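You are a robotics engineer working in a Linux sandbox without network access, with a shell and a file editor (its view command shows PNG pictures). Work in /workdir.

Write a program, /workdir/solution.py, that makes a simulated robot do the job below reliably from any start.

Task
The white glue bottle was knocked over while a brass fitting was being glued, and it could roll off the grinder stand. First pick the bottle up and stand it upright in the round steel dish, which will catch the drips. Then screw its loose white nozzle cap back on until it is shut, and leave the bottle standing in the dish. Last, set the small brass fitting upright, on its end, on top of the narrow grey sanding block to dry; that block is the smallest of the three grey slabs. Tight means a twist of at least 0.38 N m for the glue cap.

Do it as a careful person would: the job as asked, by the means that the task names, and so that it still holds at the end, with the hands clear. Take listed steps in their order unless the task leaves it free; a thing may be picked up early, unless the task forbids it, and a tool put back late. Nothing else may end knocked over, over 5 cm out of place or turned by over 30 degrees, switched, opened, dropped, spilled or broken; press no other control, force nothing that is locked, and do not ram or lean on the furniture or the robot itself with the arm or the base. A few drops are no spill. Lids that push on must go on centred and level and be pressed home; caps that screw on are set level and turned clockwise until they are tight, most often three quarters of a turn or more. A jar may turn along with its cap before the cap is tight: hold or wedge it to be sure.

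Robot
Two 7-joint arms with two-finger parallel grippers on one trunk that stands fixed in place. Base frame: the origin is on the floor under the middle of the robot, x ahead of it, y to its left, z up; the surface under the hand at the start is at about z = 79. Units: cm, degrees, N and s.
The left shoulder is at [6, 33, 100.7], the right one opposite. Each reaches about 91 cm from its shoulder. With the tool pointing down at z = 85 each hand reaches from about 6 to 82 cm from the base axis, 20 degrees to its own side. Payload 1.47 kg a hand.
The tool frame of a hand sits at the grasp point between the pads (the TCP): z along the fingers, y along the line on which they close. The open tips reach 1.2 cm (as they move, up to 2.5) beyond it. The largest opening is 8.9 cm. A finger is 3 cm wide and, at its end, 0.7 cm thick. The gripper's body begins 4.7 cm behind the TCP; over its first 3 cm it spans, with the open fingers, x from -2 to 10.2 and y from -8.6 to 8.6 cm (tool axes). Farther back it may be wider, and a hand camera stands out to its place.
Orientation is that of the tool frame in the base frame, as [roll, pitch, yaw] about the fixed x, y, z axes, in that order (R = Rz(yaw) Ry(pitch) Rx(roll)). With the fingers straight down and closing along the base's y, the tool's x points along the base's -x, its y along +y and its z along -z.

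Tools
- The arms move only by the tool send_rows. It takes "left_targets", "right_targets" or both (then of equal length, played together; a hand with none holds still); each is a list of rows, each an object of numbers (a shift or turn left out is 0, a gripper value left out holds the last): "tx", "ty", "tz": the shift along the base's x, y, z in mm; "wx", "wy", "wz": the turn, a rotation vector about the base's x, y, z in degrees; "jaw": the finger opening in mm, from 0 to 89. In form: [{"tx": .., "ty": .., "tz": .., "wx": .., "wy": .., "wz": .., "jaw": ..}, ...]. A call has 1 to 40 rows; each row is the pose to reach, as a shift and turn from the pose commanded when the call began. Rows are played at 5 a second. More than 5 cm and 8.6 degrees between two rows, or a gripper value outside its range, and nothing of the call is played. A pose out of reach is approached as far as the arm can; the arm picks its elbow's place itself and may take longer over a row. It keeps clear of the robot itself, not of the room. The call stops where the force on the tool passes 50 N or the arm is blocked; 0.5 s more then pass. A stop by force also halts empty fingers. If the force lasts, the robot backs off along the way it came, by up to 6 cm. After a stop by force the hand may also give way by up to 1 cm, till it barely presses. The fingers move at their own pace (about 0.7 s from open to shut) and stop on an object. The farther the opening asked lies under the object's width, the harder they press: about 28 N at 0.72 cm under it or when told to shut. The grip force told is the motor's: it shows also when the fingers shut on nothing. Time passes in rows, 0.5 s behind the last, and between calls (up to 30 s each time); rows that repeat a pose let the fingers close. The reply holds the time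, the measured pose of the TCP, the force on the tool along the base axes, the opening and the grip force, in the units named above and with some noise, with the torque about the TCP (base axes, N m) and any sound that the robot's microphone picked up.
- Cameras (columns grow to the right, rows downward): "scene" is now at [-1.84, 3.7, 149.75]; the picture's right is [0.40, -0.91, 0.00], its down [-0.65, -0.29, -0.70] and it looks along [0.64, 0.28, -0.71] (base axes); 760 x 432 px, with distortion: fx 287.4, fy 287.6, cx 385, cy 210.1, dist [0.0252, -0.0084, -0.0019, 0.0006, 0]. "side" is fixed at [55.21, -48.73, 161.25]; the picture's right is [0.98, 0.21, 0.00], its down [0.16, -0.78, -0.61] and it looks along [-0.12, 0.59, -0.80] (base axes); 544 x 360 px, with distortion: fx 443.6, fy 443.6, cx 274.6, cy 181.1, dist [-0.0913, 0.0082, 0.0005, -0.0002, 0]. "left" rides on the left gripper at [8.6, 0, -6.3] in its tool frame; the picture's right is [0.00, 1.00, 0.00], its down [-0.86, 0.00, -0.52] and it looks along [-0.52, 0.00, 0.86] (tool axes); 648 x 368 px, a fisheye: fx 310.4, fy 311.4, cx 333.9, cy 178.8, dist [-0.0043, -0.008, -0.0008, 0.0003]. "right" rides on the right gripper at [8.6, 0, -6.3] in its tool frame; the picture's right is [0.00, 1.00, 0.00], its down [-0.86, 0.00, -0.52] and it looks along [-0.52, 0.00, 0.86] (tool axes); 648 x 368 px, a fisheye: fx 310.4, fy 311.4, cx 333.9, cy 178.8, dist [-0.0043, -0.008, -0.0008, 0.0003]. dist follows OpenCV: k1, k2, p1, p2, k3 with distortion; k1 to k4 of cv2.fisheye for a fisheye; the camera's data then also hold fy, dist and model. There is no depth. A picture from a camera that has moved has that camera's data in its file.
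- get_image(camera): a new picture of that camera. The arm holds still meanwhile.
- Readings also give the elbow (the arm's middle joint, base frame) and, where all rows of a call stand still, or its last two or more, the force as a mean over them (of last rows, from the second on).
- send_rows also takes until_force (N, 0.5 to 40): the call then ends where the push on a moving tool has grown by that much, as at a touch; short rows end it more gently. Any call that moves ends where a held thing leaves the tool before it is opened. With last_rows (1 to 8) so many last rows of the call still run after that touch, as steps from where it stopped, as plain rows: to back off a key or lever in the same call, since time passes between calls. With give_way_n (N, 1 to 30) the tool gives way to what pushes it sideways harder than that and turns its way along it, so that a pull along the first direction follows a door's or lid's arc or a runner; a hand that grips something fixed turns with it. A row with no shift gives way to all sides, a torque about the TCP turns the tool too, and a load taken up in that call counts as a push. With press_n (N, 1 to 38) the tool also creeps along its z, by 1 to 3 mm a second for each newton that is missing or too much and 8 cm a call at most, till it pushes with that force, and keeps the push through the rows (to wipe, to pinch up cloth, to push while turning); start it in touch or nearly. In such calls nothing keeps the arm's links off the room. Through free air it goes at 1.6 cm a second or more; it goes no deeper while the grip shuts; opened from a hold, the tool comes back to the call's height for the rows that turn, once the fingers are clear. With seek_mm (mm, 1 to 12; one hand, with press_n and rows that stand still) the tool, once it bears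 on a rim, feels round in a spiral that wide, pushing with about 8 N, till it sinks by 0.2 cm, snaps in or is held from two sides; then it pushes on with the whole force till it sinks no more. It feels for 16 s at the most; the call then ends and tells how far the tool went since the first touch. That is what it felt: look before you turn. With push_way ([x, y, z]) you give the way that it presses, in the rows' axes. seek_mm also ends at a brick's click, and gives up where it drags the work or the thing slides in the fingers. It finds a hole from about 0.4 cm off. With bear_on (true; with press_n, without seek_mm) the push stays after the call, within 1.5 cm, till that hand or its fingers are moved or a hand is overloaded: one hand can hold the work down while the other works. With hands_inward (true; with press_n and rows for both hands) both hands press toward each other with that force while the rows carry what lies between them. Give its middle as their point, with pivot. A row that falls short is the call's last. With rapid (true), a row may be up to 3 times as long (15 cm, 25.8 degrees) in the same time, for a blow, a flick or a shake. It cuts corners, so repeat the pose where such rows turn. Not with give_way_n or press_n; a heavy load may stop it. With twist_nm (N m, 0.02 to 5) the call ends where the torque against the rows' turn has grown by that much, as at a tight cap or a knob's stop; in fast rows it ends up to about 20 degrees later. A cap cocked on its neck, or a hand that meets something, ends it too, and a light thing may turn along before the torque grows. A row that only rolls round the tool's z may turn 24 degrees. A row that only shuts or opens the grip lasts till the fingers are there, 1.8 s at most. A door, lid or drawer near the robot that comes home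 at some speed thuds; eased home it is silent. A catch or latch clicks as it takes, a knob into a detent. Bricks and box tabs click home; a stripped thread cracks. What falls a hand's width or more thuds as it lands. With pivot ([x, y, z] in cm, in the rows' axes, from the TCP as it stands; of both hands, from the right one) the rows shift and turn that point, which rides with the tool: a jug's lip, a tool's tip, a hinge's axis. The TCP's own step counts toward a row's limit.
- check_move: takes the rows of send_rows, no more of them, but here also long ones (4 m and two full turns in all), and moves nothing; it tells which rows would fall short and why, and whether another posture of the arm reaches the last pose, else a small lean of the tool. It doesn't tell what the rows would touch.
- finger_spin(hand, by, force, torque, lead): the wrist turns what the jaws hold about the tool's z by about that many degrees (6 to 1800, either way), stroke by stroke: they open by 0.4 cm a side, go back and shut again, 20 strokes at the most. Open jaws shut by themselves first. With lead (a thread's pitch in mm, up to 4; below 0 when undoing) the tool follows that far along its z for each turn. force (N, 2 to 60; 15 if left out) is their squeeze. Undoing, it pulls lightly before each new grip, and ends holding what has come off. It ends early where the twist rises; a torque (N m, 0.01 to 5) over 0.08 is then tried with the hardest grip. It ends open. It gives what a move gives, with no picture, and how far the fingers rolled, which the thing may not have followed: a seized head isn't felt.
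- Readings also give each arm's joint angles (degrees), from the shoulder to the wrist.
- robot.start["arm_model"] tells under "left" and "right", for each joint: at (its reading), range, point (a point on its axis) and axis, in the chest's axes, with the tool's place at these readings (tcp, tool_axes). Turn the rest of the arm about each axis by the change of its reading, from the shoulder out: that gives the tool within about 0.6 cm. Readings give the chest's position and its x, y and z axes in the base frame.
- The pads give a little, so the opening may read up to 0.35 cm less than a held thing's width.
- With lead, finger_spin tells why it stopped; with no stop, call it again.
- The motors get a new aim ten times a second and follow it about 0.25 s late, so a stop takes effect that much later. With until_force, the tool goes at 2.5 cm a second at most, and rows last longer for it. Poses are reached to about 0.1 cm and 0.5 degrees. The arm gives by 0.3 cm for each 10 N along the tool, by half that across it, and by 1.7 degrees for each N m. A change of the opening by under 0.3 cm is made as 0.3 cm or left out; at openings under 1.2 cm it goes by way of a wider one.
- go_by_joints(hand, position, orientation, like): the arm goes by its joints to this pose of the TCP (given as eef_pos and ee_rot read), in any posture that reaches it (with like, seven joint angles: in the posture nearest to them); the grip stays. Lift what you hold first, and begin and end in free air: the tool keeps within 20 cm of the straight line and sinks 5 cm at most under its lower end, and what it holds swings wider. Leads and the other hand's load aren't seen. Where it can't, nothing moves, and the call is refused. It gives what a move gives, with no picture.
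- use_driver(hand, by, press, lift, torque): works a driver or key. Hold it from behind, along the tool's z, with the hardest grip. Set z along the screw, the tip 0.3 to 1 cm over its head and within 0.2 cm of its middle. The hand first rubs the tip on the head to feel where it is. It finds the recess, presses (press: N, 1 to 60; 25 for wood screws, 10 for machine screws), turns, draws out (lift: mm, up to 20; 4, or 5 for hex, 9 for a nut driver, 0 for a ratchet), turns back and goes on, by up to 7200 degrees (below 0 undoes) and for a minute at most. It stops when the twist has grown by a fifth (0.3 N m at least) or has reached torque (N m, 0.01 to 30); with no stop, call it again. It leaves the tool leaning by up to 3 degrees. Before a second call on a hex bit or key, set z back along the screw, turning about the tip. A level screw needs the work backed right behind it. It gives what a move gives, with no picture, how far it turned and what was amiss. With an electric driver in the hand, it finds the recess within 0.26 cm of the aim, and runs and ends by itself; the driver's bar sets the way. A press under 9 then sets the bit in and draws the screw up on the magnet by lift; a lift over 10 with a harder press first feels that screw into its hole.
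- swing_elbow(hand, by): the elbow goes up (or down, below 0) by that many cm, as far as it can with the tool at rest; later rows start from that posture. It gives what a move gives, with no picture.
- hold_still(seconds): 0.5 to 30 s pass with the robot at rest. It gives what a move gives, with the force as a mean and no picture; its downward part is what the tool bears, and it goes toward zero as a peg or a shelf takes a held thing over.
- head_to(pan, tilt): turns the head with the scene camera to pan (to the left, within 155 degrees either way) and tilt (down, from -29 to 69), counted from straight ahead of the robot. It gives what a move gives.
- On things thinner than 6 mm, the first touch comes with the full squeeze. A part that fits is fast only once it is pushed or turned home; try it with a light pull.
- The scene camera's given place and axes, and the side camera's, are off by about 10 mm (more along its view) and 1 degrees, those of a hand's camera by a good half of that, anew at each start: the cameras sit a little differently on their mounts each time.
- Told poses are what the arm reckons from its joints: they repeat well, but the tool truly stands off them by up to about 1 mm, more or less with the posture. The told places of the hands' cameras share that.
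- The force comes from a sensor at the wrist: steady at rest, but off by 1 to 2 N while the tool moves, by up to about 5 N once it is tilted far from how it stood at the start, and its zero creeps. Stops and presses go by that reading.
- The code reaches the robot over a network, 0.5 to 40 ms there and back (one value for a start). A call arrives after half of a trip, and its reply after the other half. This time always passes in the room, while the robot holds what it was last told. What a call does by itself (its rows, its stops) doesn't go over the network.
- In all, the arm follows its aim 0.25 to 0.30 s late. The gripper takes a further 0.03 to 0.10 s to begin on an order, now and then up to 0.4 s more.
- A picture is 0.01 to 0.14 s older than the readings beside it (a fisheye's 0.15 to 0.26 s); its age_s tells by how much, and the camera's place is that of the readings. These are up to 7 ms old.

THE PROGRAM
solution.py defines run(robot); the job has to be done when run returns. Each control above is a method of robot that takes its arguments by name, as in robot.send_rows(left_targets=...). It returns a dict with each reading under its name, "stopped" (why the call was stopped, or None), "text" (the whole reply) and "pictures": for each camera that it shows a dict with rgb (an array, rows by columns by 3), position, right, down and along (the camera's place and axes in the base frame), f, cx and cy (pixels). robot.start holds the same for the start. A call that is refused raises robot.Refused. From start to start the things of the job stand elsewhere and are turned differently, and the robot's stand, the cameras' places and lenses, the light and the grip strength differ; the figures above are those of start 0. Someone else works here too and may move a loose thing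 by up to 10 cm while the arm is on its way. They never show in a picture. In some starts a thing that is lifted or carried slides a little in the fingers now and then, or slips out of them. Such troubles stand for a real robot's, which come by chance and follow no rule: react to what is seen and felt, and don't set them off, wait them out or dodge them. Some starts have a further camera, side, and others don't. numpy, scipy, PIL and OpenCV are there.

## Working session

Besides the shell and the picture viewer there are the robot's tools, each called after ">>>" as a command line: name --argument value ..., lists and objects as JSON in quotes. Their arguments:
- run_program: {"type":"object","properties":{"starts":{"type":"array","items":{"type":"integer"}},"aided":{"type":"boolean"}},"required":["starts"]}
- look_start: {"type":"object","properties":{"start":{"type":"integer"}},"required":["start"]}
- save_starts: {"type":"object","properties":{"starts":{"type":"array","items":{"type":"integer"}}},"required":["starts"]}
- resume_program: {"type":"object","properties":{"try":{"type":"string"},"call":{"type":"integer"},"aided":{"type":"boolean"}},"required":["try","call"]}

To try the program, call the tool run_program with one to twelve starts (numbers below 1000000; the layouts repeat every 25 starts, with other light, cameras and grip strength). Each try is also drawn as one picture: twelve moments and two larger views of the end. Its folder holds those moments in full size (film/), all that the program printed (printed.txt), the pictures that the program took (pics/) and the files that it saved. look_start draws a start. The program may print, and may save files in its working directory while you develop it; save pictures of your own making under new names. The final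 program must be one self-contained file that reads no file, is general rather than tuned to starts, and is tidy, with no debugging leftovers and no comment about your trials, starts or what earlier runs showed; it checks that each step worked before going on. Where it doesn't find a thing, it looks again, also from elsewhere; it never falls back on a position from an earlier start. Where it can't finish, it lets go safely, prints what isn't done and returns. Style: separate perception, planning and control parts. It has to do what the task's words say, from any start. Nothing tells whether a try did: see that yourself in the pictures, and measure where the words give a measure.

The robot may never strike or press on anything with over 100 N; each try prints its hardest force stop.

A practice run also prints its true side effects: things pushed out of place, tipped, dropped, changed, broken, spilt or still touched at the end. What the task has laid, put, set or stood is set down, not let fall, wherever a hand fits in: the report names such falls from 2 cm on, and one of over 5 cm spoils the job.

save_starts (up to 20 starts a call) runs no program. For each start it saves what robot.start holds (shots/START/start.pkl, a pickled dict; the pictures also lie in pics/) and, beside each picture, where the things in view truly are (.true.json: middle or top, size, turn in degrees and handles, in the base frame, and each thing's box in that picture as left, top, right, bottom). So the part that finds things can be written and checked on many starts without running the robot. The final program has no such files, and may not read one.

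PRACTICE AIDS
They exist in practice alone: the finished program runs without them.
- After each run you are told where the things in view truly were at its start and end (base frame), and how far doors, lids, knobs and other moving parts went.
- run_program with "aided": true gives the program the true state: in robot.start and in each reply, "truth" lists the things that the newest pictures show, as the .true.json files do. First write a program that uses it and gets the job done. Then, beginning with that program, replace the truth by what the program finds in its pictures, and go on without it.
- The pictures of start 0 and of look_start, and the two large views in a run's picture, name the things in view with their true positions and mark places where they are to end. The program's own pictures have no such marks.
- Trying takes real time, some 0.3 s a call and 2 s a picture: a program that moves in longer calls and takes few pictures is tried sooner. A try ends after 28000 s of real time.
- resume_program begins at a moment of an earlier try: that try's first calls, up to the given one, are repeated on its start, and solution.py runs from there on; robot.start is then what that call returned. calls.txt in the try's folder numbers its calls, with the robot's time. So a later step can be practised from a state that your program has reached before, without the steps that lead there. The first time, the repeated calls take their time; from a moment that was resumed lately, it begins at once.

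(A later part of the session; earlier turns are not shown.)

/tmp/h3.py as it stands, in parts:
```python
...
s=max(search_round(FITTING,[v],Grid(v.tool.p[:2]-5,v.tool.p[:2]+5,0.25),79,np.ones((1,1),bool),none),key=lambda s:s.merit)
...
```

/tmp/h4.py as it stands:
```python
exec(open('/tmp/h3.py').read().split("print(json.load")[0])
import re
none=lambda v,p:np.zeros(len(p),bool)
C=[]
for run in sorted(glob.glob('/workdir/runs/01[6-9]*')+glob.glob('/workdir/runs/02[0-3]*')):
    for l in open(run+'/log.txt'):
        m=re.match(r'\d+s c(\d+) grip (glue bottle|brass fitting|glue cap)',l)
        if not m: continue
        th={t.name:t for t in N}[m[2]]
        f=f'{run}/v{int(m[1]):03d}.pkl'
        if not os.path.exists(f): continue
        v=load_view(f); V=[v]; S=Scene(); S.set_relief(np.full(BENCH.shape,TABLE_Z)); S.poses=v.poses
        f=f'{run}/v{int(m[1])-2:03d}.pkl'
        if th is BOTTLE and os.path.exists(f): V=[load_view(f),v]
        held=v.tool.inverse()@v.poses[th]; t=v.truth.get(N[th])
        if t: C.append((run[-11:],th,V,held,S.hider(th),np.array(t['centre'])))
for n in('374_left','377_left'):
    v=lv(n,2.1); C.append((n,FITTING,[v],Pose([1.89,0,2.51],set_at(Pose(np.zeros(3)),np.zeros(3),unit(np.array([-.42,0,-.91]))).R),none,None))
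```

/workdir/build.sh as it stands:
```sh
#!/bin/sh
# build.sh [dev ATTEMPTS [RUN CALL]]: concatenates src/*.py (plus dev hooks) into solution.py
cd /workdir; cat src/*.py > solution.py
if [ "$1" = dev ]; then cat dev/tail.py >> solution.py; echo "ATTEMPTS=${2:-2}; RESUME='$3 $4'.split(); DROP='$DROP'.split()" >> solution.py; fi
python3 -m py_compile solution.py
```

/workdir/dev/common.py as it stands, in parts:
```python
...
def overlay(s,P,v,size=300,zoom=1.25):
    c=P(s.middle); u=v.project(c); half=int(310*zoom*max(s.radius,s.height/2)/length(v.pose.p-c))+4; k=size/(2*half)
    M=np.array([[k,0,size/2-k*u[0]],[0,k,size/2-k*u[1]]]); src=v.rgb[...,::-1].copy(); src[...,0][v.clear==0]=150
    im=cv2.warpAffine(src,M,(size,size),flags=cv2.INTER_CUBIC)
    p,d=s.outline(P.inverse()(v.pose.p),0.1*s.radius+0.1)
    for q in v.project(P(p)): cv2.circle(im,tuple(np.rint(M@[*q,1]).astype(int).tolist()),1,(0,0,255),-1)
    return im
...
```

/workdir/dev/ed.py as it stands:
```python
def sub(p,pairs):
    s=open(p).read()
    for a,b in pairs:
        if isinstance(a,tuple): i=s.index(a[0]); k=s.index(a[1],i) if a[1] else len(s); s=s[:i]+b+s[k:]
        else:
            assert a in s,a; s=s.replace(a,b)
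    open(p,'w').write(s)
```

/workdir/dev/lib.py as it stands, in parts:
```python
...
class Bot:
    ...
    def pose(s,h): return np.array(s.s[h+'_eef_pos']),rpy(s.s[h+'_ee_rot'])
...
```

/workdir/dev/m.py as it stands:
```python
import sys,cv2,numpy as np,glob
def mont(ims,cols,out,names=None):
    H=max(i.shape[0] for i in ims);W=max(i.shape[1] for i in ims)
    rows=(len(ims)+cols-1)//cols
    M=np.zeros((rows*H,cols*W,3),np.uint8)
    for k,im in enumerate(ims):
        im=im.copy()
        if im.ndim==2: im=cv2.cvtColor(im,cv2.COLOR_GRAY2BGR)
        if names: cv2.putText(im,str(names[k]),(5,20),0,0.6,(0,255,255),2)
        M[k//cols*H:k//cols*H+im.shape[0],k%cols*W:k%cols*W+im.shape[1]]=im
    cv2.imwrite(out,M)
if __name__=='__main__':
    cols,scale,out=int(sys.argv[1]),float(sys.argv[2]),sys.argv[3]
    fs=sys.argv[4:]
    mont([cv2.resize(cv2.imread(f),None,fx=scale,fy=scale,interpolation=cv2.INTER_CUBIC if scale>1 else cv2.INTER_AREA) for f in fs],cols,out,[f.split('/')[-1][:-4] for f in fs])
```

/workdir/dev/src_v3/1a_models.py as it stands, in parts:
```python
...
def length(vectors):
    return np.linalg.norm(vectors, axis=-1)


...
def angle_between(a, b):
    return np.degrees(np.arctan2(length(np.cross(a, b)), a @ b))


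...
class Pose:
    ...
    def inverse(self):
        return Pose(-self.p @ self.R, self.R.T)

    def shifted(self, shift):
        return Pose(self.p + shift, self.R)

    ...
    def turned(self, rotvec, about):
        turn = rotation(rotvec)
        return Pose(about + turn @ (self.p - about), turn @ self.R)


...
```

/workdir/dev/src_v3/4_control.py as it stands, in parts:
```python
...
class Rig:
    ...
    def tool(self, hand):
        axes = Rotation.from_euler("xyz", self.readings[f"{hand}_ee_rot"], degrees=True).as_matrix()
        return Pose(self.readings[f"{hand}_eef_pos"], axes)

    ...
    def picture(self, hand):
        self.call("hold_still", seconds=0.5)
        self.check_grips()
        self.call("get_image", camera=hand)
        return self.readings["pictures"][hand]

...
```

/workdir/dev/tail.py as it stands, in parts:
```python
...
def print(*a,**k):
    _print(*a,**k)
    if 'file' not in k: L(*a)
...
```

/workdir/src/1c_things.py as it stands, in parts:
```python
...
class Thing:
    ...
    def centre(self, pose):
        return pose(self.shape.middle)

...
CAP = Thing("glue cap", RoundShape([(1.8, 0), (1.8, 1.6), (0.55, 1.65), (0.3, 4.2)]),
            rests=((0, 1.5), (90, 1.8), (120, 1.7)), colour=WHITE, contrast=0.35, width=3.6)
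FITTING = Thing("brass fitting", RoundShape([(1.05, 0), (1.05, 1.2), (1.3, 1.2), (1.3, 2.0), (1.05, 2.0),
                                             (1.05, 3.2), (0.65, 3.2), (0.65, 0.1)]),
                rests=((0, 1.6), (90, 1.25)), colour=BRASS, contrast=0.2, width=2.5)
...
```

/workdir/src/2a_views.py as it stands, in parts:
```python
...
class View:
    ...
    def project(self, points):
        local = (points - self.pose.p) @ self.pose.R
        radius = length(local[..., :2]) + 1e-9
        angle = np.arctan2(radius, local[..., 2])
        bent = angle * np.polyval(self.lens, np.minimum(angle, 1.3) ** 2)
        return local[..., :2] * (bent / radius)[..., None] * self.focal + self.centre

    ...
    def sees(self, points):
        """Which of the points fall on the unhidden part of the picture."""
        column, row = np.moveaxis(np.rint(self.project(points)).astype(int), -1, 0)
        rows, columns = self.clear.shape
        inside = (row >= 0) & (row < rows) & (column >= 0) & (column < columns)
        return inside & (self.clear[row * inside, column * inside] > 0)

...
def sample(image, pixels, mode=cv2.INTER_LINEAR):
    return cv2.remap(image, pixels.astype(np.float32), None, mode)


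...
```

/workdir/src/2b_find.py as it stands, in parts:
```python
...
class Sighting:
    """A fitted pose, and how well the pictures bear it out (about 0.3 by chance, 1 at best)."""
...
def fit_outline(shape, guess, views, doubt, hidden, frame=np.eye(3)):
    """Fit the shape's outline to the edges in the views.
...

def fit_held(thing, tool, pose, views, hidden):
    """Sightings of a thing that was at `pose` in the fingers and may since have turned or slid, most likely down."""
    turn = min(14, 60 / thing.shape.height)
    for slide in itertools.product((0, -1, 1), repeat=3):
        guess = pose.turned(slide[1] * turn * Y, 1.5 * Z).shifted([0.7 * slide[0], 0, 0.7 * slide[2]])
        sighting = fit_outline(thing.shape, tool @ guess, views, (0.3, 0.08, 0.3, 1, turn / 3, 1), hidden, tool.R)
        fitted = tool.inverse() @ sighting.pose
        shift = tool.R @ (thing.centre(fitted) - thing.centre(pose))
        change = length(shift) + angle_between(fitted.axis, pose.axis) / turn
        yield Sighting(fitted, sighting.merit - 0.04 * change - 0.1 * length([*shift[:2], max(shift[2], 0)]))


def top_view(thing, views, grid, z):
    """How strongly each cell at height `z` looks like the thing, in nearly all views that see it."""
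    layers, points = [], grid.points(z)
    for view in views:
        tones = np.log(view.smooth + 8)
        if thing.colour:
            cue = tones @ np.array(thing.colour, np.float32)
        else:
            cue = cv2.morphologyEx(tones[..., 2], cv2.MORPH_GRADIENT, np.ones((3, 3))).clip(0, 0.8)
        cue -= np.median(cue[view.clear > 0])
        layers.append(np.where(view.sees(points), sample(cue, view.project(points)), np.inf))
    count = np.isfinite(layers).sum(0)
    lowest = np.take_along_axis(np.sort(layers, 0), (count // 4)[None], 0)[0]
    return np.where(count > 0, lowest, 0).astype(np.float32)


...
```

View /tmp/a.png

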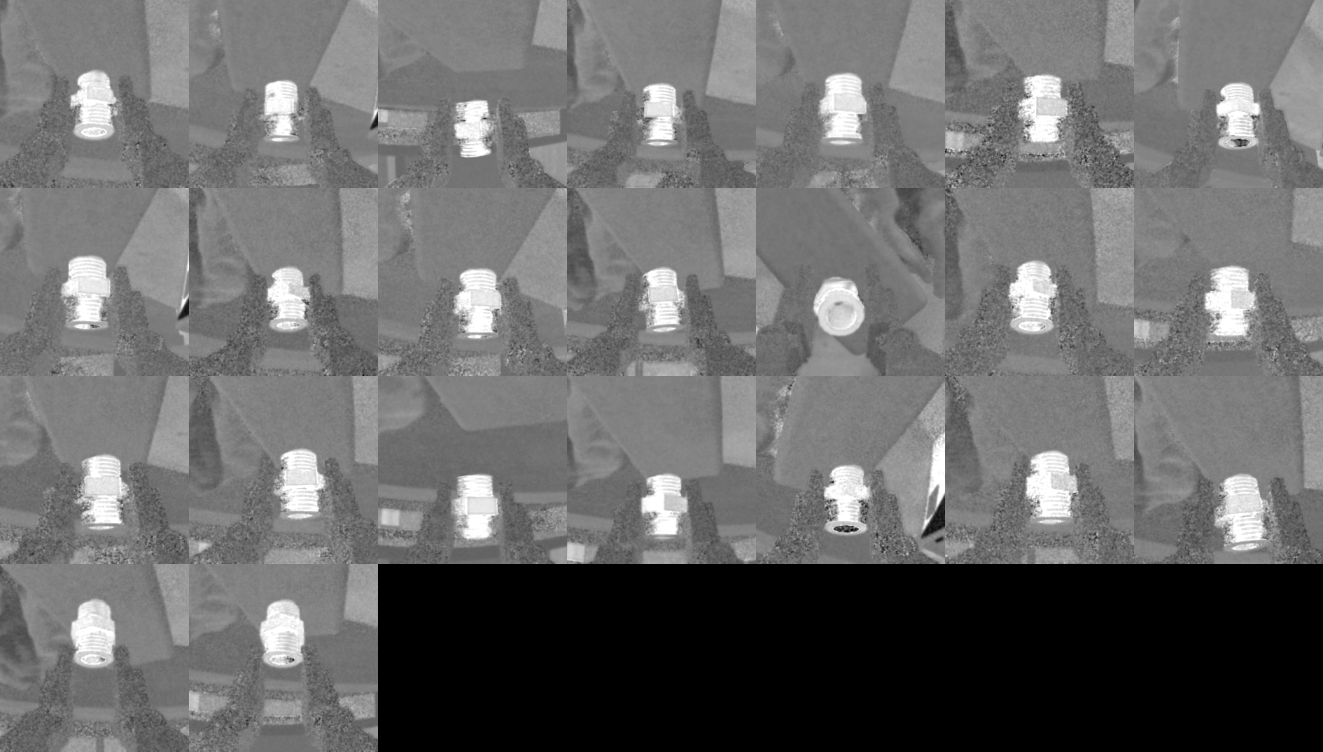

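```bash
cd /workdir && cp -r src dev/src_v4 && python3 - <<'E'
exec(open('dev/ed.py').read())
sub('src/2b_find.py',[
(('def fit_held(','def top_view('),'''def colour_cue(thing, view):
    """How much more each pixel looks like the thing than most of the picture does."""
    tones = np.log(view.smooth + 8)
    if thing.colour:
        cue = tones @ np.array(thing.colour, np.float32)
    else:
        cue = cv2.morphologyEx(tones[..., 2], cv2.MORPH_GRADIENT, np.ones((3, 3))).clip(0, 0.8)
    return cue - np.median(cue[view.clear > 0])


def brass_share(pose, view):
    """How much of the fitting's body, at this pose, falls on brass in the picture."""
    points = pose(0.3 * FITTING.shape.middle + 0.7 * FITTING.shape.surface)
    return np.mean(sample(colour_cue(FITTING, view), view.project(points)[None]) > FITTING.contrast)


def fit_held(thing, tool, pose, views, hidden):
    """Sightings of a thing that was at `pose` in the fingers and may since have turned or slid, most likely down."""
    turn, down = min(14, 60 / thing.shape.height), -tool.R[2] * (X + Z)
    slides = [x * X + z * Z for x, z in itertools.product((0, -0.7, 0.7), repeat=2)]
    slides += [drop * down for drop in (1.4, 2.0, 2.6) if thing is not CAP]   # a cap would have fallen out by then
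    for slide, tip in itertools.product(slides, (0, -turn, turn)):
        guess = tool @ pose.turned(tip * Y, 1.5 * Z).shifted(slide)
        sighting = fit_outline(thing.shape, guess, views, (0.3, 0.08, 0.3, 1, turn / 3, 1), hidden, tool.R)
        if thing is FITTING:
            sighting.merit *= min(1, brass_share(sighting.pose, views[0]) / 0.8)
        fitted = tool.inverse() @ sighting.pose
        shift = tool.R @ (thing.centre(fitted) - thing.centre(pose))
        change = length(shift) + angle_between(fitted.axis, pose.axis) / turn
        yield Sighting(fitted, sighting.merit - 0.04 * change - 0.1 * length([*shift[:2], max(shift[2], 0)]))


'''),
(('    layers, points = [], grid.points(z)','    count = np.isfinite'),'''    points = grid.points(z)
    layers = [np.where(view.sees(points), sample(colour_cue(thing, view), view.project(points)), np.inf)
              for view in views]
'''),
])
E
sed -n '/^def top_view/,/^def contrast_map/p' src/2b_find.py
cat > /tmp/h6.py <<'E'
exec(open('/tmp/h4.py').read())
ims=[]; E={}
for n,th,V,held,hid,c in C:
    if th is CAP: continue
    v=V[-1]
    for up in ((0,1,2.3) if c is not None else (0,)):
        p=held.shifted(up*v.tool.R[2]*(X+Z)); t=time.time()
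        R=sorted(fit_held(th,v.tool,p,V,hid),key=lambda s:-s.merit); P=v.tool@R[0].pose
        if c is None: print(n,R[0].merit,th.centre(R[0].pose)-th.centre(held),P.tilt,time.time()-t); ims.append(overlay(th.shape,P,v))
        else: E.setdefault((th.name,up),[]).append((length(th.centre(P)-c),R[0].merit))
for k,e in E.items():
    e=np.array(e); print(k,len(e),'err',np.sort(e[:,0])[::-1][:6],np.median(e[:,0]).round(2),'merit',np.sort(e[:,1])[:4])
mont(ims,2,'/tmp/a.png')
E
time python3 /tmp/h6.py
```

```text
def top_view(thing, views, grid, z):
    """How strongly each cell at height `z` looks like the thing, in nearly all views that see it."""
    points = grid.points(z)
    layers = [np.where(view.sees(points), sample(colour_cue(thing, view), view.project(points)), np.inf)
              for view in views]
    count = np.isfinite(layers).sum(0)
    lowest = np.take_along_axis(np.sort(layers, 0), (count // 4)[None], 0)[0]
    return np.where(count > 0, lowest, 0).astype(np.float32)


def contrast_map(picture, step, section):
Still running in the background as job /tmp/bash_jobs.1000/0e7373fa3f4b (pid 7094).
```

View /tmp/a.png

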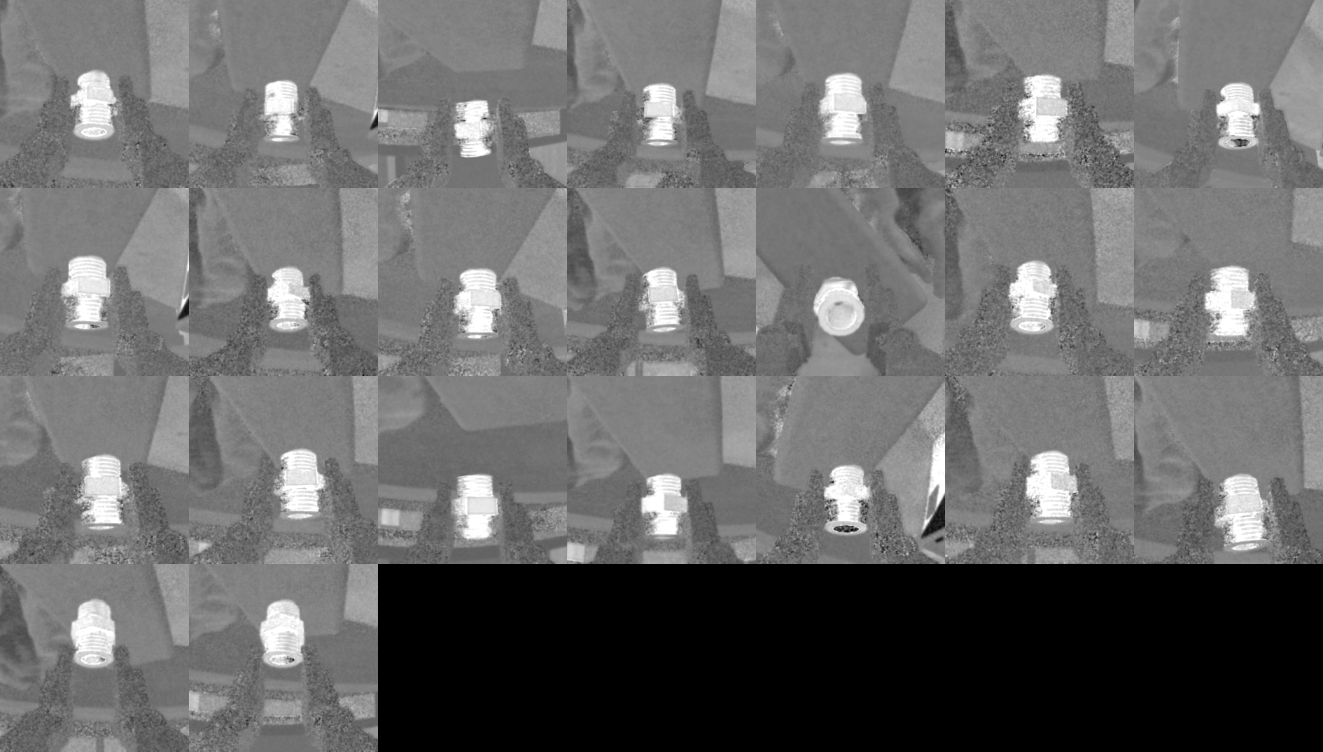

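```bash
cd /tmp/bash_jobs.1000/0e7373fa3f4b; tail -n 9 stdout; cat stderr
```

```text
def contrast_map(picture, step, section):
374_left 0.4147783535890712 [ 0.36 -0.01  2.66] 2.333315893439999 1.3842711448669434
377_left 0.4840635836656069 [ 0.83 -0.06  0.3 ] 4.163057606480677 1.1980981826782227
('glue bottle', 0) 35 err [0.65 0.65 0.64 0.64 0.62 0.62] 0.52 merit [0.64 0.64 0.65 0.67]
('glue bottle', 1) 35 err [1.88 1.47 0.66 0.66 0.66 0.64] 0.56 merit [0.6  0.62 0.62 0.63]
('glue bottle', 2.3) 35 err [2.75 2.75 2.73 2.68 2.64 1.45] 0.58 merit [0.55 0.6  0.6  0.61]
('brass fitting', 0) 21 err [0.48 0.33 0.27 0.24 0.24 0.2 ] 0.19 merit [0.53 0.58 0.62 0.65]
('brass fitting', 1) 21 err [0.57 0.4  0.31 0.24 0.23 0.22] 0.16 merit [0.51 0.52 0.52 0.56]
('brass fitting', 2.3) 21 err [0.46 0.42 0.25 0.23 0.22 0.22] 0.17 merit [0.42 0.46 0.51 0.54]

real	17m55.151s
user	30m0.142s
sys	0m9.192s
```

View /tmp/a.png

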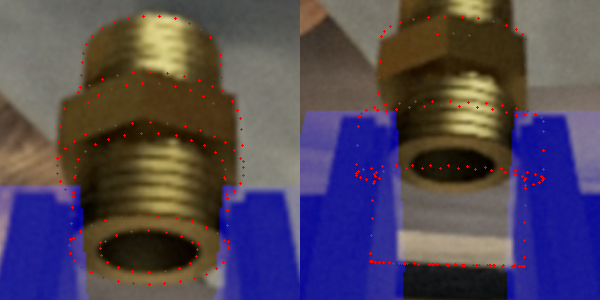

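```bash
cd /workdir && python3 - <<'E'
exec(open('dev/ed.py').read())
sub('src/2b_find.py',[("sighting.merit *= min(1, brass_share(sighting.pose, views[0]) / 0.8)","sighting.merit *= np.interp(brass_share(sighting.pose, views[0]), (0.5, 0.8), (0, 1.2))")])
E
sed -i 's/if th is CAP: continue/if th is not FITTING: continue/' /tmp/h6.py; time python3 /tmp/h6.py
```

```text
374_left 0.536415780489656 [ 0.36 -0.01  2.66] 2.333315893439999 1.1973800659179688
377_left 0.5455887942448239 [ 0.38 -0.01  2.63] 14.000581290407426 1.1202754974365234
('brass fitting', 0) 21 err [0.48 0.33 0.27 0.24 0.24 0.2 ] 0.19 merit [0.65 0.7  0.76 0.78]
('brass fitting', 1) 21 err [0.57 0.46 0.31 0.24 0.23 0.22] 0.16 merit [0.63 0.64 0.65 0.68]
('brass fitting', 2.3) 21 err [0.46 0.42 0.25 0.23 0.22 0.22] 0.17 merit [0.52 0.57 0.63 0.67]
real	5m15.215s
user	7m53.567s
sys	0m8.251s
```

View /tmp/a.png

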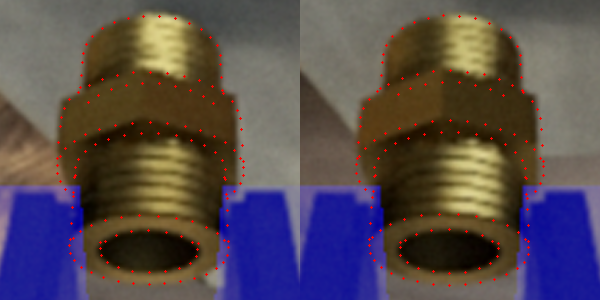

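```bash
cd /workdir && ./build.sh && md5sum solution.py && awk 'length>120' solution.py | wc -l; cd runs; python3 ../dev/m.py 3 0.6 /tmp/a.png $(for s in 127 233 344; do ls 024_start$s/pics/*.png | tail -1; done) $(for s in 127 233 344; do ls 024_start$s/film/11*; done)
```

```text
685567423b915c92cff7ea69265d8de5  solution.py
0
```

View /tmp/a.png

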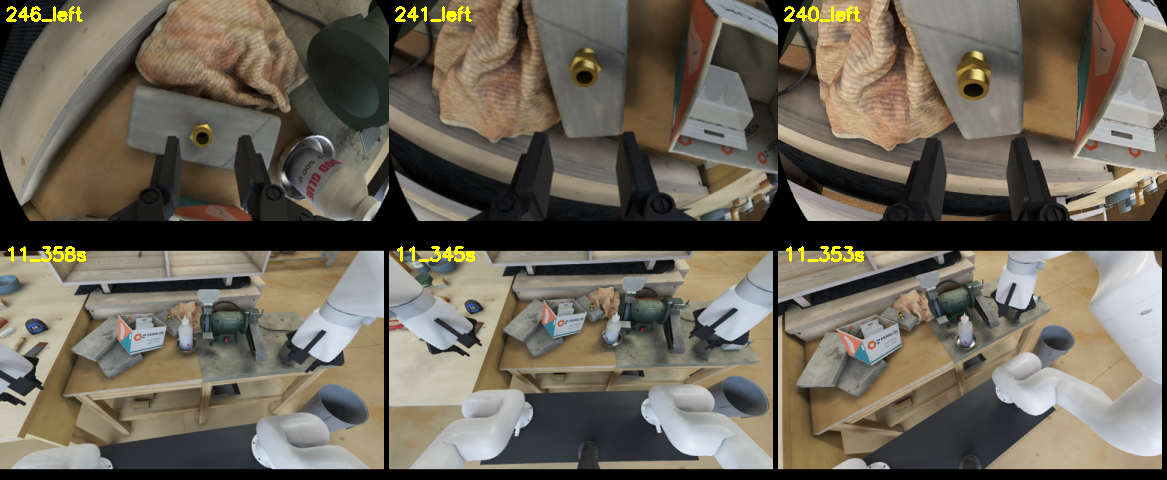

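>>> run_program --starts '[1005,2110,3215,4320]'

```text
start 1005: the program ran to its end; ended at 388 s after 225 calls; force stops 0; side effects: none; picture: runs/025_start1005/film.png
truly, at the start (base frame, cm): wood glue bottle middle [39.3, 10.1, 82.6], turned -90.0 degrees; steel parts dish middle [53.3, -8.0, 81.1], turned -95.0 degrees; brass fitting middle [50.0, 6.0, 80.6], turned -90.0 degrees; grey sanding block middle [73.2, 1.6, 84.0], turned -145.0 degrees; eye shield middle [62.0, -18.4, 106.1], turned to 0.0 degrees (shut 100.0, open 0.0); tool rest middle [53.6, -18.5, 88.0], slid to 0.0 (shut 0.0, open 2.2); tool rest clamp knob middle [52.7, -22.1, 87.1], turned to 180.0 degrees (shut 0.0, open 180.0); glue cap middle [40.0, -10.0, 81.1], turned -90.0 degrees; grinding wheel middle [64.2, -18.7, 89.7], turned to 0.0 degrees (shut 0.0, open 360.0); grinder switch middle [55.7, -29.5, 82.1], turned to -14.0 degrees (shut -14.0, open 14.0); belt roller middle [37.9, -40.3, 87.9], turned to 0.0 degrees (shut 0.0, open 360.0); fittings box middle [60.2, 16.6, 89.0], turned -57.0 degrees; orange rag middle [77.4, -10.2, 83.1], its own corners [[68.6, -5.3, 79.5], [67.3, -14.6, 79.2], [88.5, -18.3, 80.3], [87.2, 2.5, 81.0]], 49% lying open; wide pine packer middle [73.2, 1.8, 80.5], turned -145.0 degrees; clear fittings pack middle [66.1, 16.1, 86.8], turned -57.0 degrees; concrete paver middle [57.4, 33.7, 81.5], turned -57.0 degrees
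truly, at the end (base frame, cm): wood glue bottle middle [53.4, -8.2, 88.7], turned 141.0 degrees; steel parts dish middle [53.3, -8.0, 81.1], turned -95.0 degrees; brass fitting middle [73.1, 1.6, 87.6], turned -118.0 degrees; grey sanding block middle [73.2, 1.6, 84.0], turned -145.0 degrees; belt roller middle [37.9, -40.3, 87.9], turned to 0.0 degrees (shut 0.0, open 360.0); tool rest clamp knob middle [52.7, -22.1, 87.1], turned to 180.0 degrees (shut 0.0, open 180.0); quench pot middle [42.0, -60.0, 83.5], turned -90.0 degrees; tool rest middle [53.6, -18.5, 88.0], slid to 0.0 (shut 0.0, open 2.2); eye shield middle [62.0, -18.4, 106.1], turned to 0.0 degrees (shut 100.0, open 0.0); glue cap middle [53.4, -8.2, 99.2], turned 38.0 degrees; rusty steel wedge middle [51.5, 64.0, 90.7], turned -12.0 degrees
truly, parts that move: eye shield turns from 100 (shut) to 0 (open) degrees: 0 at the start, 0 to 0 on the way, 0 at the end; tool rest slides from 0 (shut) to 22 (open) mm: 0 at the start, 0 to 0 on the way, 0 at the end; tool rest clamp knob turns from 0 (shut) to 180 (open) degrees: 180 at the start, 180 to 180 on the way, 180 at the end; grinding wheel turns from 0 (shut) to 360 (open) degrees: 0 at the start, 0 to 0 on the way, 0 at the end; grinder switch turns from -14 (shut) to 14 (open) degrees: -14 at the start, -14 to -14 on the way, -14 at the end; belt roller turns from 0 (shut) to 360 (open) degrees: 0 at the start, 0 to 0 on the way, 0 at the end
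done: stand the glue bottle in the dish
cap tightened to 0.56 N m
done: screw the cap on
done: stand the brass fitting on the block

start 2110: the program ran to its end; ended at 364 s after 218 calls; force stops 0; side effects: none; picture: runs/025_start2110/film.png
truly, at the start (base frame, cm): wood glue bottle middle [44.3, 5.1, 82.6], turned -90.0 degrees; steel parts dish middle [56.9, -13.9, 81.1], turned -132.0 degrees; brass fitting middle [55.0, 1.0, 80.6], turned -90.0 degrees; grey sanding block middle [78.1, -3.4, 84.0], turned -145.0 degrees; tool rest middle [58.6, -23.5, 88.0], slid to 0.0 (shut 0.0, open 2.2); glue cap middle [45.0, -15.0, 81.1], turned -90.0 degrees; tool rest clamp knob middle [57.7, -27.1, 87.1], turned to 180.0 degrees (shut 0.0, open 180.0); eye shield middle [67.0, -23.4, 106.1], turned to 0.0 degrees (shut 100.0, open 0.0); grinding wheel middle [69.2, -23.7, 89.7], turned to 0.0 degrees (shut 0.0, open 360.0); belt roller middle [42.9, -45.3, 87.9], turned to 0.0 degrees (shut 0.0, open 360.0); grinder switch middle [60.7, -34.5, 82.1], turned to -14.0 degrees (shut -14.0, open 14.0); fittings box middle [65.2, 11.6, 89.0], turned -57.0 degrees; concrete paver middle [62.4, 28.7, 81.5], turned -57.0 degrees; clear fittings pack middle [71.1, 11.1, 86.8], turned -57.0 degrees; grey lapping stone middle [68.5, 32.7, 85.5], turned -31.0 degrees; wide pine packer middle [78.2, -3.2, 80.5], turned -145.0 degrees
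truly, at the end (base frame, cm): wood glue bottle middle [57.1, -14.0, 88.7], turned 153.0 degrees; steel parts dish middle [56.9, -13.9, 81.1], turned -132.0 degrees; brass fitting middle [74.3, -5.1, 87.6], turned -88.0 degrees; grey sanding block middle [78.2, -3.4, 84.0], turned -145.0 degrees; belt roller middle [42.9, -45.3, 87.9], turned to 0.0 degrees (shut 0.0, open 360.0); glue cap middle [57.1, -14.0, 99.2], turned -20.0 degrees; tool rest clamp knob middle [57.7, -27.1, 87.1], turned to 180.0 degrees (shut 0.0, open 180.0)
truly, parts that move: tool rest slides from 0 (shut) to 22 (open) mm: 0 at the start, 0 to 0 on the way, 0 at the end; tool rest clamp knob turns from 0 (shut) to 180 (open) degrees: 180 at the start, 180 to 180 on the way, 180 at the end; eye shield turns from 100 (shut) to 0 (open) degrees: 0 at the start, 0 to 0 on the way, 0 at the end; grinding wheel turns from 0 (shut) to 360 (open) degrees: 0 at the start, 0 to 0 on the way, 0 at the end; belt roller turns from 0 (shut) to 360 (open) degrees: 0 at the start, 0 to 0 on the way, 0 at the end; grinder switch turns from -14 (shut) to 14 (open) degrees: -14 at the start, -14 to -14 on the way, -14 at the end
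done: stand the glue bottle in the dish
cap tightened to 0.54 N m
done: screw the cap on
done: stand the brass fitting on the block

start 3215: the program ran to its end; ended at 387 s after 231 calls; force stops 0; side effects: none; picture: runs/025_start3215/film.png
truly, at the start (base frame, cm): wood glue bottle middle [34.3, 10.1, 82.6], turned -90.0 degrees; steel parts dish middle [46.6, -10.4, 81.1], turned 49.0 degrees; brass fitting middle [45.0, 6.0, 80.6], turned -90.0 degrees; grey sanding block middle [68.1, 1.7, 84.0], turned -145.0 degrees; eye shield middle [57.0, -18.4, 106.1], turned to 0.0 degrees (shut 100.0, open 0.0); tool rest middle [48.6, -18.5, 88.0], slid to 0.0 (shut 0.0, open 2.2); tool rest clamp knob middle [47.7, -22.1, 87.1], turned to 180.0 degrees (shut 0.0, open 180.0); fittings box middle [55.2, 16.6, 89.0], turned -57.0 degrees; glue cap middle [35.0, -10.0, 81.1], turned -90.0 degrees; grinding wheel middle [59.2, -18.7, 89.7], turned to 0.0 degrees (shut 0.0, open 360.0); clear fittings pack middle [61.1, 16.1, 86.8], turned -57.0 degrees; grinder switch middle [50.7, -29.5, 82.1], turned to -14.0 degrees (shut -14.0, open 14.0); concrete paver middle [52.4, 33.7, 81.5], turned -57.0 degrees; belt roller middle [32.9, -40.3, 87.9], turned to 0.0 degrees (shut 0.0, open 360.0); grey lapping stone middle [58.5, 37.7, 85.5], turned -31.0 degrees; orange rag middle [72.4, -10.2, 83.1], its own corners [[63.6, -5.3, 79.5], [62.3, -14.6, 79.2], [83.5, -18.3, 80.3], [82.2, 2.6, 81.0]], 49% lying open
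truly, at the end (base frame, cm): wood glue bottle middle [46.6, -9.6, 88.7], turned 129.0 degrees; steel parts dish middle [46.6, -10.4, 81.1], turned 49.0 degrees; brass fitting middle [68.0, 1.5, 87.6], turned -78.0 degrees; grey sanding block middle [68.2, 1.6, 84.0], turned -145.0 degrees; belt roller middle [32.9, -40.3, 87.9], turned to 0.0 degrees (shut 0.0, open 360.0); tool rest clamp knob middle [47.7, -22.1, 87.1], turned to 180.0 degrees (shut 0.0, open 180.0); glue cap middle [46.6, -9.6, 99.2], turned 55.0 degrees; eye shield middle [57.0, -18.4, 106.1], turned to 0.0 degrees (shut 100.0, open 0.0); tool rest middle [48.6, -18.5, 88.0], slid to 0.0 (shut 0.0, open 2.2); quench pot middle [37.0, -60.0, 83.5], turned -90.0 degrees; rusty steel wedge middle [46.5, 64.0, 90.7], turned -12.0 degrees; grinder switch middle [50.7, -29.5, 82.1], turned to -14.0 degrees (shut -14.0, open 14.0); concrete paver middle [52.4, 33.7, 81.5], turned -57.0 degrees; grey lapping stone middle [58.5, 37.7, 85.5], turned -31.0 degrees; fittings box middle [55.2, 16.6, 89.0], turned -57.0 degrees
truly, parts that move: eye shield turns from 100 (shut) to 0 (open) degrees: 0 at the start, 0 to 0 on the way, 0 at the end; tool rest slides from 0 (shut) to 22 (open) mm: 0 at the start, 0 to 0 on the way, 0 at the end; tool rest clamp knob turns from 0 (shut) to 180 (open) degrees: 180 at the start, 180 to 180 on the way, 180 at the end; grinding wheel turns from 0 (shut) to 360 (open) degrees: 0 at the start, 0 to 0 on the way, 0 at the end; grinder switch turns from -14 (shut) to 14 (open) degrees: -14 at the start, -14 to -14 on the way, -14 at the end; belt roller turns from 0 (shut) to 360 (open) degrees: 0 at the start, 0 to 0 on the way, 0 at the end
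done: stand the glue bottle in the dish
cap tightened to 0.53 N m
done: screw the cap on
done: stand the brass fitting on the block

start 4320: the program ran to its end; ended at 379 s after 226 calls; force stops 0; side effects: none; picture: runs/025_start4320/film.png
truly, at the start (base frame, cm): wood glue bottle middle [44.3, 10.1, 82.6], turned -90.0 degrees; steel parts dish middle [57.1, -9.4, 81.1], turned -84.0 degrees; brass fitting middle [55.0, 6.0, 80.6], turned -90.0 degrees; grey sanding block middle [78.2, 1.6, 84.0], turned -145.0 degrees; eye shield middle [67.0, -18.4, 106.1], turned to 0.0 degrees (shut 100.0, open 0.0); tool rest middle [58.6, -18.5, 88.0], slid to 0.0 (shut 0.0, open 2.2); tool rest clamp knob middle [57.7, -22.1, 87.1], turned to 180.0 degrees (shut 0.0, open 180.0); glue cap middle [45.0, -10.0, 81.1], turned -90.0 degrees; grinding wheel middle [69.2, -18.7, 89.7], turned to 0.0 degrees (shut 0.0, open 360.0); grinder switch middle [60.7, -29.5, 82.1], turned to -14.0 degrees (shut -14.0, open 14.0); belt roller middle [42.9, -40.3, 87.9], turned to 0.0 degrees (shut 0.0, open 360.0); fittings box middle [65.2, 16.6, 89.0], turned -57.0 degrees; concrete paver middle [62.4, 33.7, 81.5], turned -57.0 degrees; clear fittings pack middle [71.1, 16.1, 86.8], turned -57.0 degrees; orange rag middle [82.4, -10.2, 83.1], its own corners [[73.6, -5.3, 79.5], [72.3, -14.6, 79.2], [93.5, -18.3, 80.3], [92.2, 2.5, 81.0]], 49% lying open; wide pine packer middle [78.2, 1.8, 80.5], turned -145.0 degrees
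truly, at the end (base frame, cm): wood glue bottle middle [57.2, -9.3, 88.7], turned 129.0 degrees; steel parts dish middle [57.1, -9.4, 81.1], turned -84.0 degrees; brass fitting middle [75.4, -0.3, 87.6], turned -130.0 degrees; grey sanding block middle [78.2, 1.6, 84.0], turned -145.0 degrees; belt roller middle [42.9, -40.3, 87.9], turned to 0.0 degrees (shut 0.0, open 360.0); quench pot middle [47.0, -60.0, 83.5], turned -90.0 degrees
truly, parts that move: eye shield turns from 100 (shut) to 0 (open) degrees: 0 at the start, 0 to 0 on the way, 0 at the end; tool rest slides from 0 (shut) to 22 (open) mm: 0 at the start, 0 to 0 on the way, 0 at the end; tool rest clamp knob turns from 0 (shut) to 180 (open) degrees: 180 at the start, 180 to 180 on the way, 180 at the end; grinding wheel turns from 0 (shut) to 360 (open) degrees: 0 at the start, 0 to 0 on the way, 0 at the end; grinder switch turns from -14 (shut) to 14 (open) degrees: -14 at the start, -14 to -14 on the way, -14 at the end; belt roller turns from 0 (shut) to 360 (open) degrees: 0 at the start, 0 to 0 on the way, 0 at the end
done: stand the glue bottle in the dish
cap tightened to 0.55 N m
done: screw the cap on
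done: stand the brass fitting on the block
```

>>> run_program --starts '[5531,6642,7754,8868]'

```text
start 5531: the program ran to its end; ended at 394 s after 229 calls; force stops 0; side effects: none; picture: runs/026_start5531/film.png
truly, at the start (base frame, cm): wood glue bottle middle [39.3, 10.1, 82.6], turned -90.0 degrees; steel parts dish middle [52.2, -9.6, 81.1], turned -178.0 degrees; brass fitting middle [50.0, 6.0, 80.6], turned -90.0 degrees; grey sanding block middle [73.1, 1.7, 84.0], turned -145.0 degrees; eye shield middle [62.0, -18.4, 106.1], turned to 0.0 degrees (shut 100.0, open 0.0); tool rest middle [53.6, -18.5, 88.0], slid to 0.0 (shut 0.0, open 2.2); glue cap middle [40.0, -10.0, 81.1], turned -90.0 degrees; tool rest clamp knob middle [52.7, -22.1, 87.1], turned to 180.0 degrees (shut 0.0, open 180.0); fittings box middle [60.2, 16.6, 89.0], turned -57.0 degrees; grinding wheel middle [64.2, -18.7, 89.7], turned to 0.0 degrees (shut 0.0, open 360.0); concrete paver middle [57.4, 33.7, 81.5], turned -57.0 degrees; clear fittings pack middle [66.1, 16.1, 86.8], turned -57.0 degrees; grey lapping stone middle [63.5, 37.7, 85.5], turned -31.0 degrees; belt roller middle [37.9, -40.3, 87.9], turned to 0.0 degrees (shut 0.0, open 360.0); grinder switch middle [55.7, -29.5, 82.1], turned to -14.0 degrees (shut -14.0, open 14.0)
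truly, at the end (base frame, cm): wood glue bottle middle [52.5, -9.4, 88.7], turned 141.0 degrees; steel parts dish middle [52.2, -9.6, 81.1], turned -178.0 degrees; brass fitting middle [72.8, 1.4, 87.6], turned -118.0 degrees; grey sanding block middle [73.2, 1.6, 84.0], turned -145.0 degrees; belt roller middle [37.9, -40.3, 87.9], turned to 0.0 degrees (shut 0.0, open 360.0); tool rest clamp knob middle [52.7, -22.1, 87.1], turned to 180.0 degrees (shut 0.0, open 180.0); quench pot middle [42.0, -60.0, 83.5], turned -90.0 degrees; glue cap middle [52.5, -9.4, 99.2], turned 55.0 degrees; tool rest middle [53.6, -18.5, 88.0], slid to 0.0 (shut 0.0, open 2.2); eye shield middle [62.0, -18.4, 106.1], turned to 0.0 degrees (shut 100.0, open 0.0); rusty steel wedge middle [51.5, 64.0, 90.7], turned -12.0 degrees
truly, parts that move: eye shield turns from 100 (shut) to 0 (open) degrees: 0 at the start, 0 to 0 on the way, 0 at the end; tool rest slides from 0 (shut) to 22 (open) mm: 0 at the start, 0 to 0 on the way, 0 at the end; tool rest clamp knob turns from 0 (shut) to 180 (open) degrees: 180 at the start, 180 to 180 on the way, 180 at the end; grinding wheel turns from 0 (shut) to 360 (open) degrees: 0 at the start, 0 to 0 on the way, 0 at the end; belt roller turns from 0 (shut) to 360 (open) degrees: 0 at the start, 0 to 0 on the way, 0 at the end; grinder switch turns from -14 (shut) to 14 (open) degrees: -14 at the start, -14 to -14 on the way, -14 at the end
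done: stand the glue bottle in the dish
cap tightened to 0.54 N m
done: screw the cap on
done: stand the brass fitting on the block

start 6642: the program ran to its end; ended at 377 s after 223 calls; force stops 0; side effects: none; picture: runs/026_start6642/film.png
truly, at the start (base frame, cm): wood glue bottle middle [39.3, 10.1, 82.6], turned -90.0 degrees; steel parts dish middle [50.0, -5.7, 81.1], turned -11.0 degrees; brass fitting middle [50.0, 6.0, 80.6], turned -90.0 degrees; grey sanding block middle [73.1, 1.7, 84.0], turned -145.0 degrees; eye shield middle [62.0, -18.4, 106.1], turned to 0.0 degrees (shut 100.0, open 0.0); fittings box middle [60.2, 16.6, 89.0], turned -57.0 degrees; tool rest middle [53.6, -18.5, 88.0], slid to 0.0 (shut 0.0, open 2.2); tool rest clamp knob middle [52.7, -22.1, 87.1], turned to 180.0 degrees (shut 0.0, open 180.0); glue cap middle [40.0, -10.0, 81.1], turned -90.0 degrees; concrete paver middle [57.4, 33.7, 81.5], turned -57.0 degrees; belt roller middle [37.9, -40.3, 87.9], turned to 0.0 degrees (shut 0.0, open 360.0); clear fittings pack middle [66.1, 16.1, 86.8], turned -57.0 degrees; grey lapping stone middle [63.5, 37.7, 85.5], turned -31.0 degrees; grinding wheel middle [64.2, -18.7, 89.7], turned to 0.0 degrees (shut 0.0, open 360.0); grinder switch middle [55.7, -29.5, 82.1], turned to -14.0 degrees (shut -14.0, open 14.0); rusty steel wedge middle [51.5, 64.0, 90.7], turned -12.0 degrees
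truly, at the end (base frame, cm): wood glue bottle middle [49.3, -6.1, 88.7], turned 129.0 degrees; steel parts dish middle [50.0, -5.7, 81.1], turned -11.0 degrees; brass fitting middle [70.4, -0.1, 87.6], turned -69.0 degrees; grey sanding block middle [73.2, 1.6, 84.0], turned -145.0 degrees; belt roller middle [37.9, -40.3, 87.9], turned to 0.0 degrees (shut 0.0, open 360.0); tool rest clamp knob middle [52.7, -22.1, 87.1], turned to 180.0 degrees (shut 0.0, open 180.0); quench pot middle [42.0, -60.0, 83.5], turned -90.0 degrees; glue cap middle [49.3, -6.1, 99.2], turned 10.0 degrees; tool rest middle [53.6, -18.5, 88.0], slid to 0.0 (shut 0.0, open 2.2); eye shield middle [62.0, -18.4, 106.1], turned to 0.0 degrees (shut 100.0, open 0.0); rusty steel wedge middle [51.5, 64.0, 90.7], turned -12.0 degrees
truly, parts that move: eye shield turns from 100 (shut) to 0 (open) degrees: 0 at the start, 0 to 0 on the way, 0 at the end; tool rest slides from 0 (shut) to 22 (open) mm: 0 at the start, 0 to 0 on the way, 0 at the end; tool rest clamp knob turns from 0 (shut) to 180 (open) degrees: 180 at the start, 180 to 180 on the way, 180 at the end; belt roller turns from 0 (shut) to 360 (open) degrees: 0 at the start, 0 to 0 on the way, 0 at the end; grinding wheel turns from 0 (shut) to 360 (open) degrees: 0 at the start, 0 to 0 on the way, 0 at the end; grinder switch turns from -14 (shut) to 14 (open) degrees: -14 at the start, -14 to -14 on the way, -14 at the end
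done: stand the glue bottle in the dish
cap tightened to 0.54 N m
done: screw the cap on
done: stand the brass fitting on the block

start 7754: the program ran to its end; ended at 385 s after 230 calls; force stops 0; side effects: none; picture: runs/026_start7754/film.png
truly, at the start (base frame, cm): wood glue bottle middle [44.3, 15.1, 82.6], turned -90.0 degrees; steel parts dish middle [55.4, -4.6, 81.1], turned -76.0 degrees; brass fitting middle [55.0, 11.0, 80.6], turned -90.0 degrees; grey sanding block middle [78.2, 6.6, 84.0], turned -145.0 degrees; eye shield middle [67.0, -13.4, 106.1], turned to 0.0 degrees (shut 100.0, open 0.0); tool rest middle [58.6, -13.5, 88.0], slid to 0.0 (shut 0.0, open 2.2); tool rest clamp knob middle [57.7, -17.1, 87.1], turned to 180.0 degrees (shut 0.0, open 180.0); glue cap middle [45.0, -5.0, 81.1], turned -90.0 degrees; belt roller middle [42.9, -35.3, 87.9], turned to 0.0 degrees (shut 0.0, open 360.0); fittings box middle [65.2, 21.6, 89.0], turned -57.0 degrees; concrete paver middle [62.4, 38.7, 81.5], turned -57.0 degrees; grinding wheel middle [69.2, -13.7, 89.7], turned to 0.0 degrees (shut 0.0, open 360.0); grinder switch middle [60.7, -24.5, 82.1], turned to -14.0 degrees (shut -14.0, open 14.0); clear fittings pack middle [71.1, 21.1, 86.8], turned -57.0 degrees; grey lapping stone middle [68.5, 42.7, 85.5], turned -31.0 degrees
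truly, at the end (base frame, cm): wood glue bottle middle [55.4, -4.6, 88.7], turned 141.0 degrees; steel parts dish middle [55.4, -4.6, 81.1], turned -76.0 degrees; brass fitting middle [78.0, 6.6, 87.6], turned -102.0 degrees; grey sanding block middle [78.2, 6.6, 84.0], turned -145.0 degrees; belt roller middle [42.9, -35.3, 87.9], turned to 0.0 degrees (shut 0.0, open 360.0); quench pot middle [47.0, -55.0, 83.5], turned -90.0 degrees
truly, parts that move: eye shield turns from 100 (shut) to 0 (open) degrees: 0 at the start, 0 to 0 on the way, 0 at the end; tool rest slides from 0 (shut) to 22 (open) mm: 0 at the start, 0 to 0 on the way, 0 at the end; tool rest clamp knob turns from 0 (shut) to 180 (open) degrees: 180 at the start, 180 to 180 on the way, 180 at the end; belt roller turns from 0 (shut) to 360 (open) degrees: 0 at the start, 0 to 0 on the way, 0 at the end; grinding wheel turns from 0 (shut) to 360 (open) degrees: 0 at the start, 0 to 0 on the way, 0 at the end; grinder switch turns from -14 (shut) to 14 (open) degrees: -14 at the start, -14 to -14 on the way, -14 at the end
done: stand the glue bottle in the dish
cap tightened to 0.54 N m
done: screw the cap on
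done: stand the brass fitting on the block

start 8868: the program ran to its end; ended at 371 s after 218 calls; force stops 0; side effects: none; picture: runs/026_start8868/film.png
truly, at the start (base frame, cm): wood glue bottle middle [44.3, 5.1, 82.6], turned -90.0 degrees; steel parts dish middle [57.0, -14.1, 81.1], turned 0.0 degrees; brass fitting middle [55.0, 1.0, 80.6], turned -90.0 degrees; grey sanding block middle [78.1, -3.3, 84.0], turned -145.0 degrees; fittings box middle [65.2, 11.6, 89.0], turned -57.0 degrees; eye shield middle [67.0, -23.4, 106.1], turned to 0.0 degrees (shut 100.0, open 0.0); clear fittings pack middle [71.1, 11.1, 86.8], turned -57.0 degrees; glue cap middle [45.0, -15.0, 81.1], turned -90.0 degrees; concrete paver middle [62.4, 28.7, 81.5], turned -57.0 degrees; tool rest middle [58.6, -23.5, 88.0], slid to 0.0 (shut 0.0, open 2.2); tool rest clamp knob middle [57.7, -27.1, 87.1], turned to 180.0 degrees (shut 0.0, open 180.0); grey lapping stone middle [68.5, 32.7, 85.5], turned -31.0 degrees; belt roller middle [42.9, -45.3, 87.9], turned to 0.0 degrees (shut 0.0, open 360.0); grinding wheel middle [69.2, -23.7, 89.7], turned to 0.0 degrees (shut 0.0, open 360.0); grinder switch middle [60.7, -34.5, 82.1], turned to -14.0 degrees (shut -14.0, open 14.0)
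truly, at the end (base frame, cm): wood glue bottle middle [57.3, -14.1, 88.7], turned 152.0 degrees; steel parts dish middle [57.0, -14.1, 81.1], turned 0.0 degrees; brass fitting middle [75.2, -5.4, 87.6], turned -118.0 degrees; grey sanding block middle [78.2, -3.3, 84.0], turned -145.0 degrees; belt roller middle [42.9, -45.3, 87.9], turned to 0.0 degrees (shut 0.0, open 360.0); glue cap middle [57.3, -14.1, 99.2], turned 26.0 degrees; tool rest clamp knob middle [57.7, -27.1, 87.1], turned to 180.0 degrees (shut 0.0, open 180.0)
truly, parts that move: eye shield turns from 100 (shut) to 0 (open) degrees: 0 at the start, 0 to 0 on the way, 0 at the end; tool rest slides from 0 (shut) to 22 (open) mm: 0 at the start, 0 to 0 on the way, 0 at the end; tool rest clamp knob turns from 0 (shut) to 180 (open) degrees: 180 at the start, 180 to 180 on the way, 180 at the end; belt roller turns from 0 (shut) to 360 (open) degrees: 0 at the start, 0 to 0 on the way, 0 at the end; grinding wheel turns from 0 (shut) to 360 (open) degrees: 0 at the start, 0 to 0 on the way, 0 at the end; grinder switch turns from -14 (shut) to 14 (open) degrees: -14 at the start, -14 to -14 on the way, -14 at the end
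done: stand the glue bottle in the dish
cap tightened to 0.54 N m
done: screw the cap on
done: stand the brass fitting on the block
```

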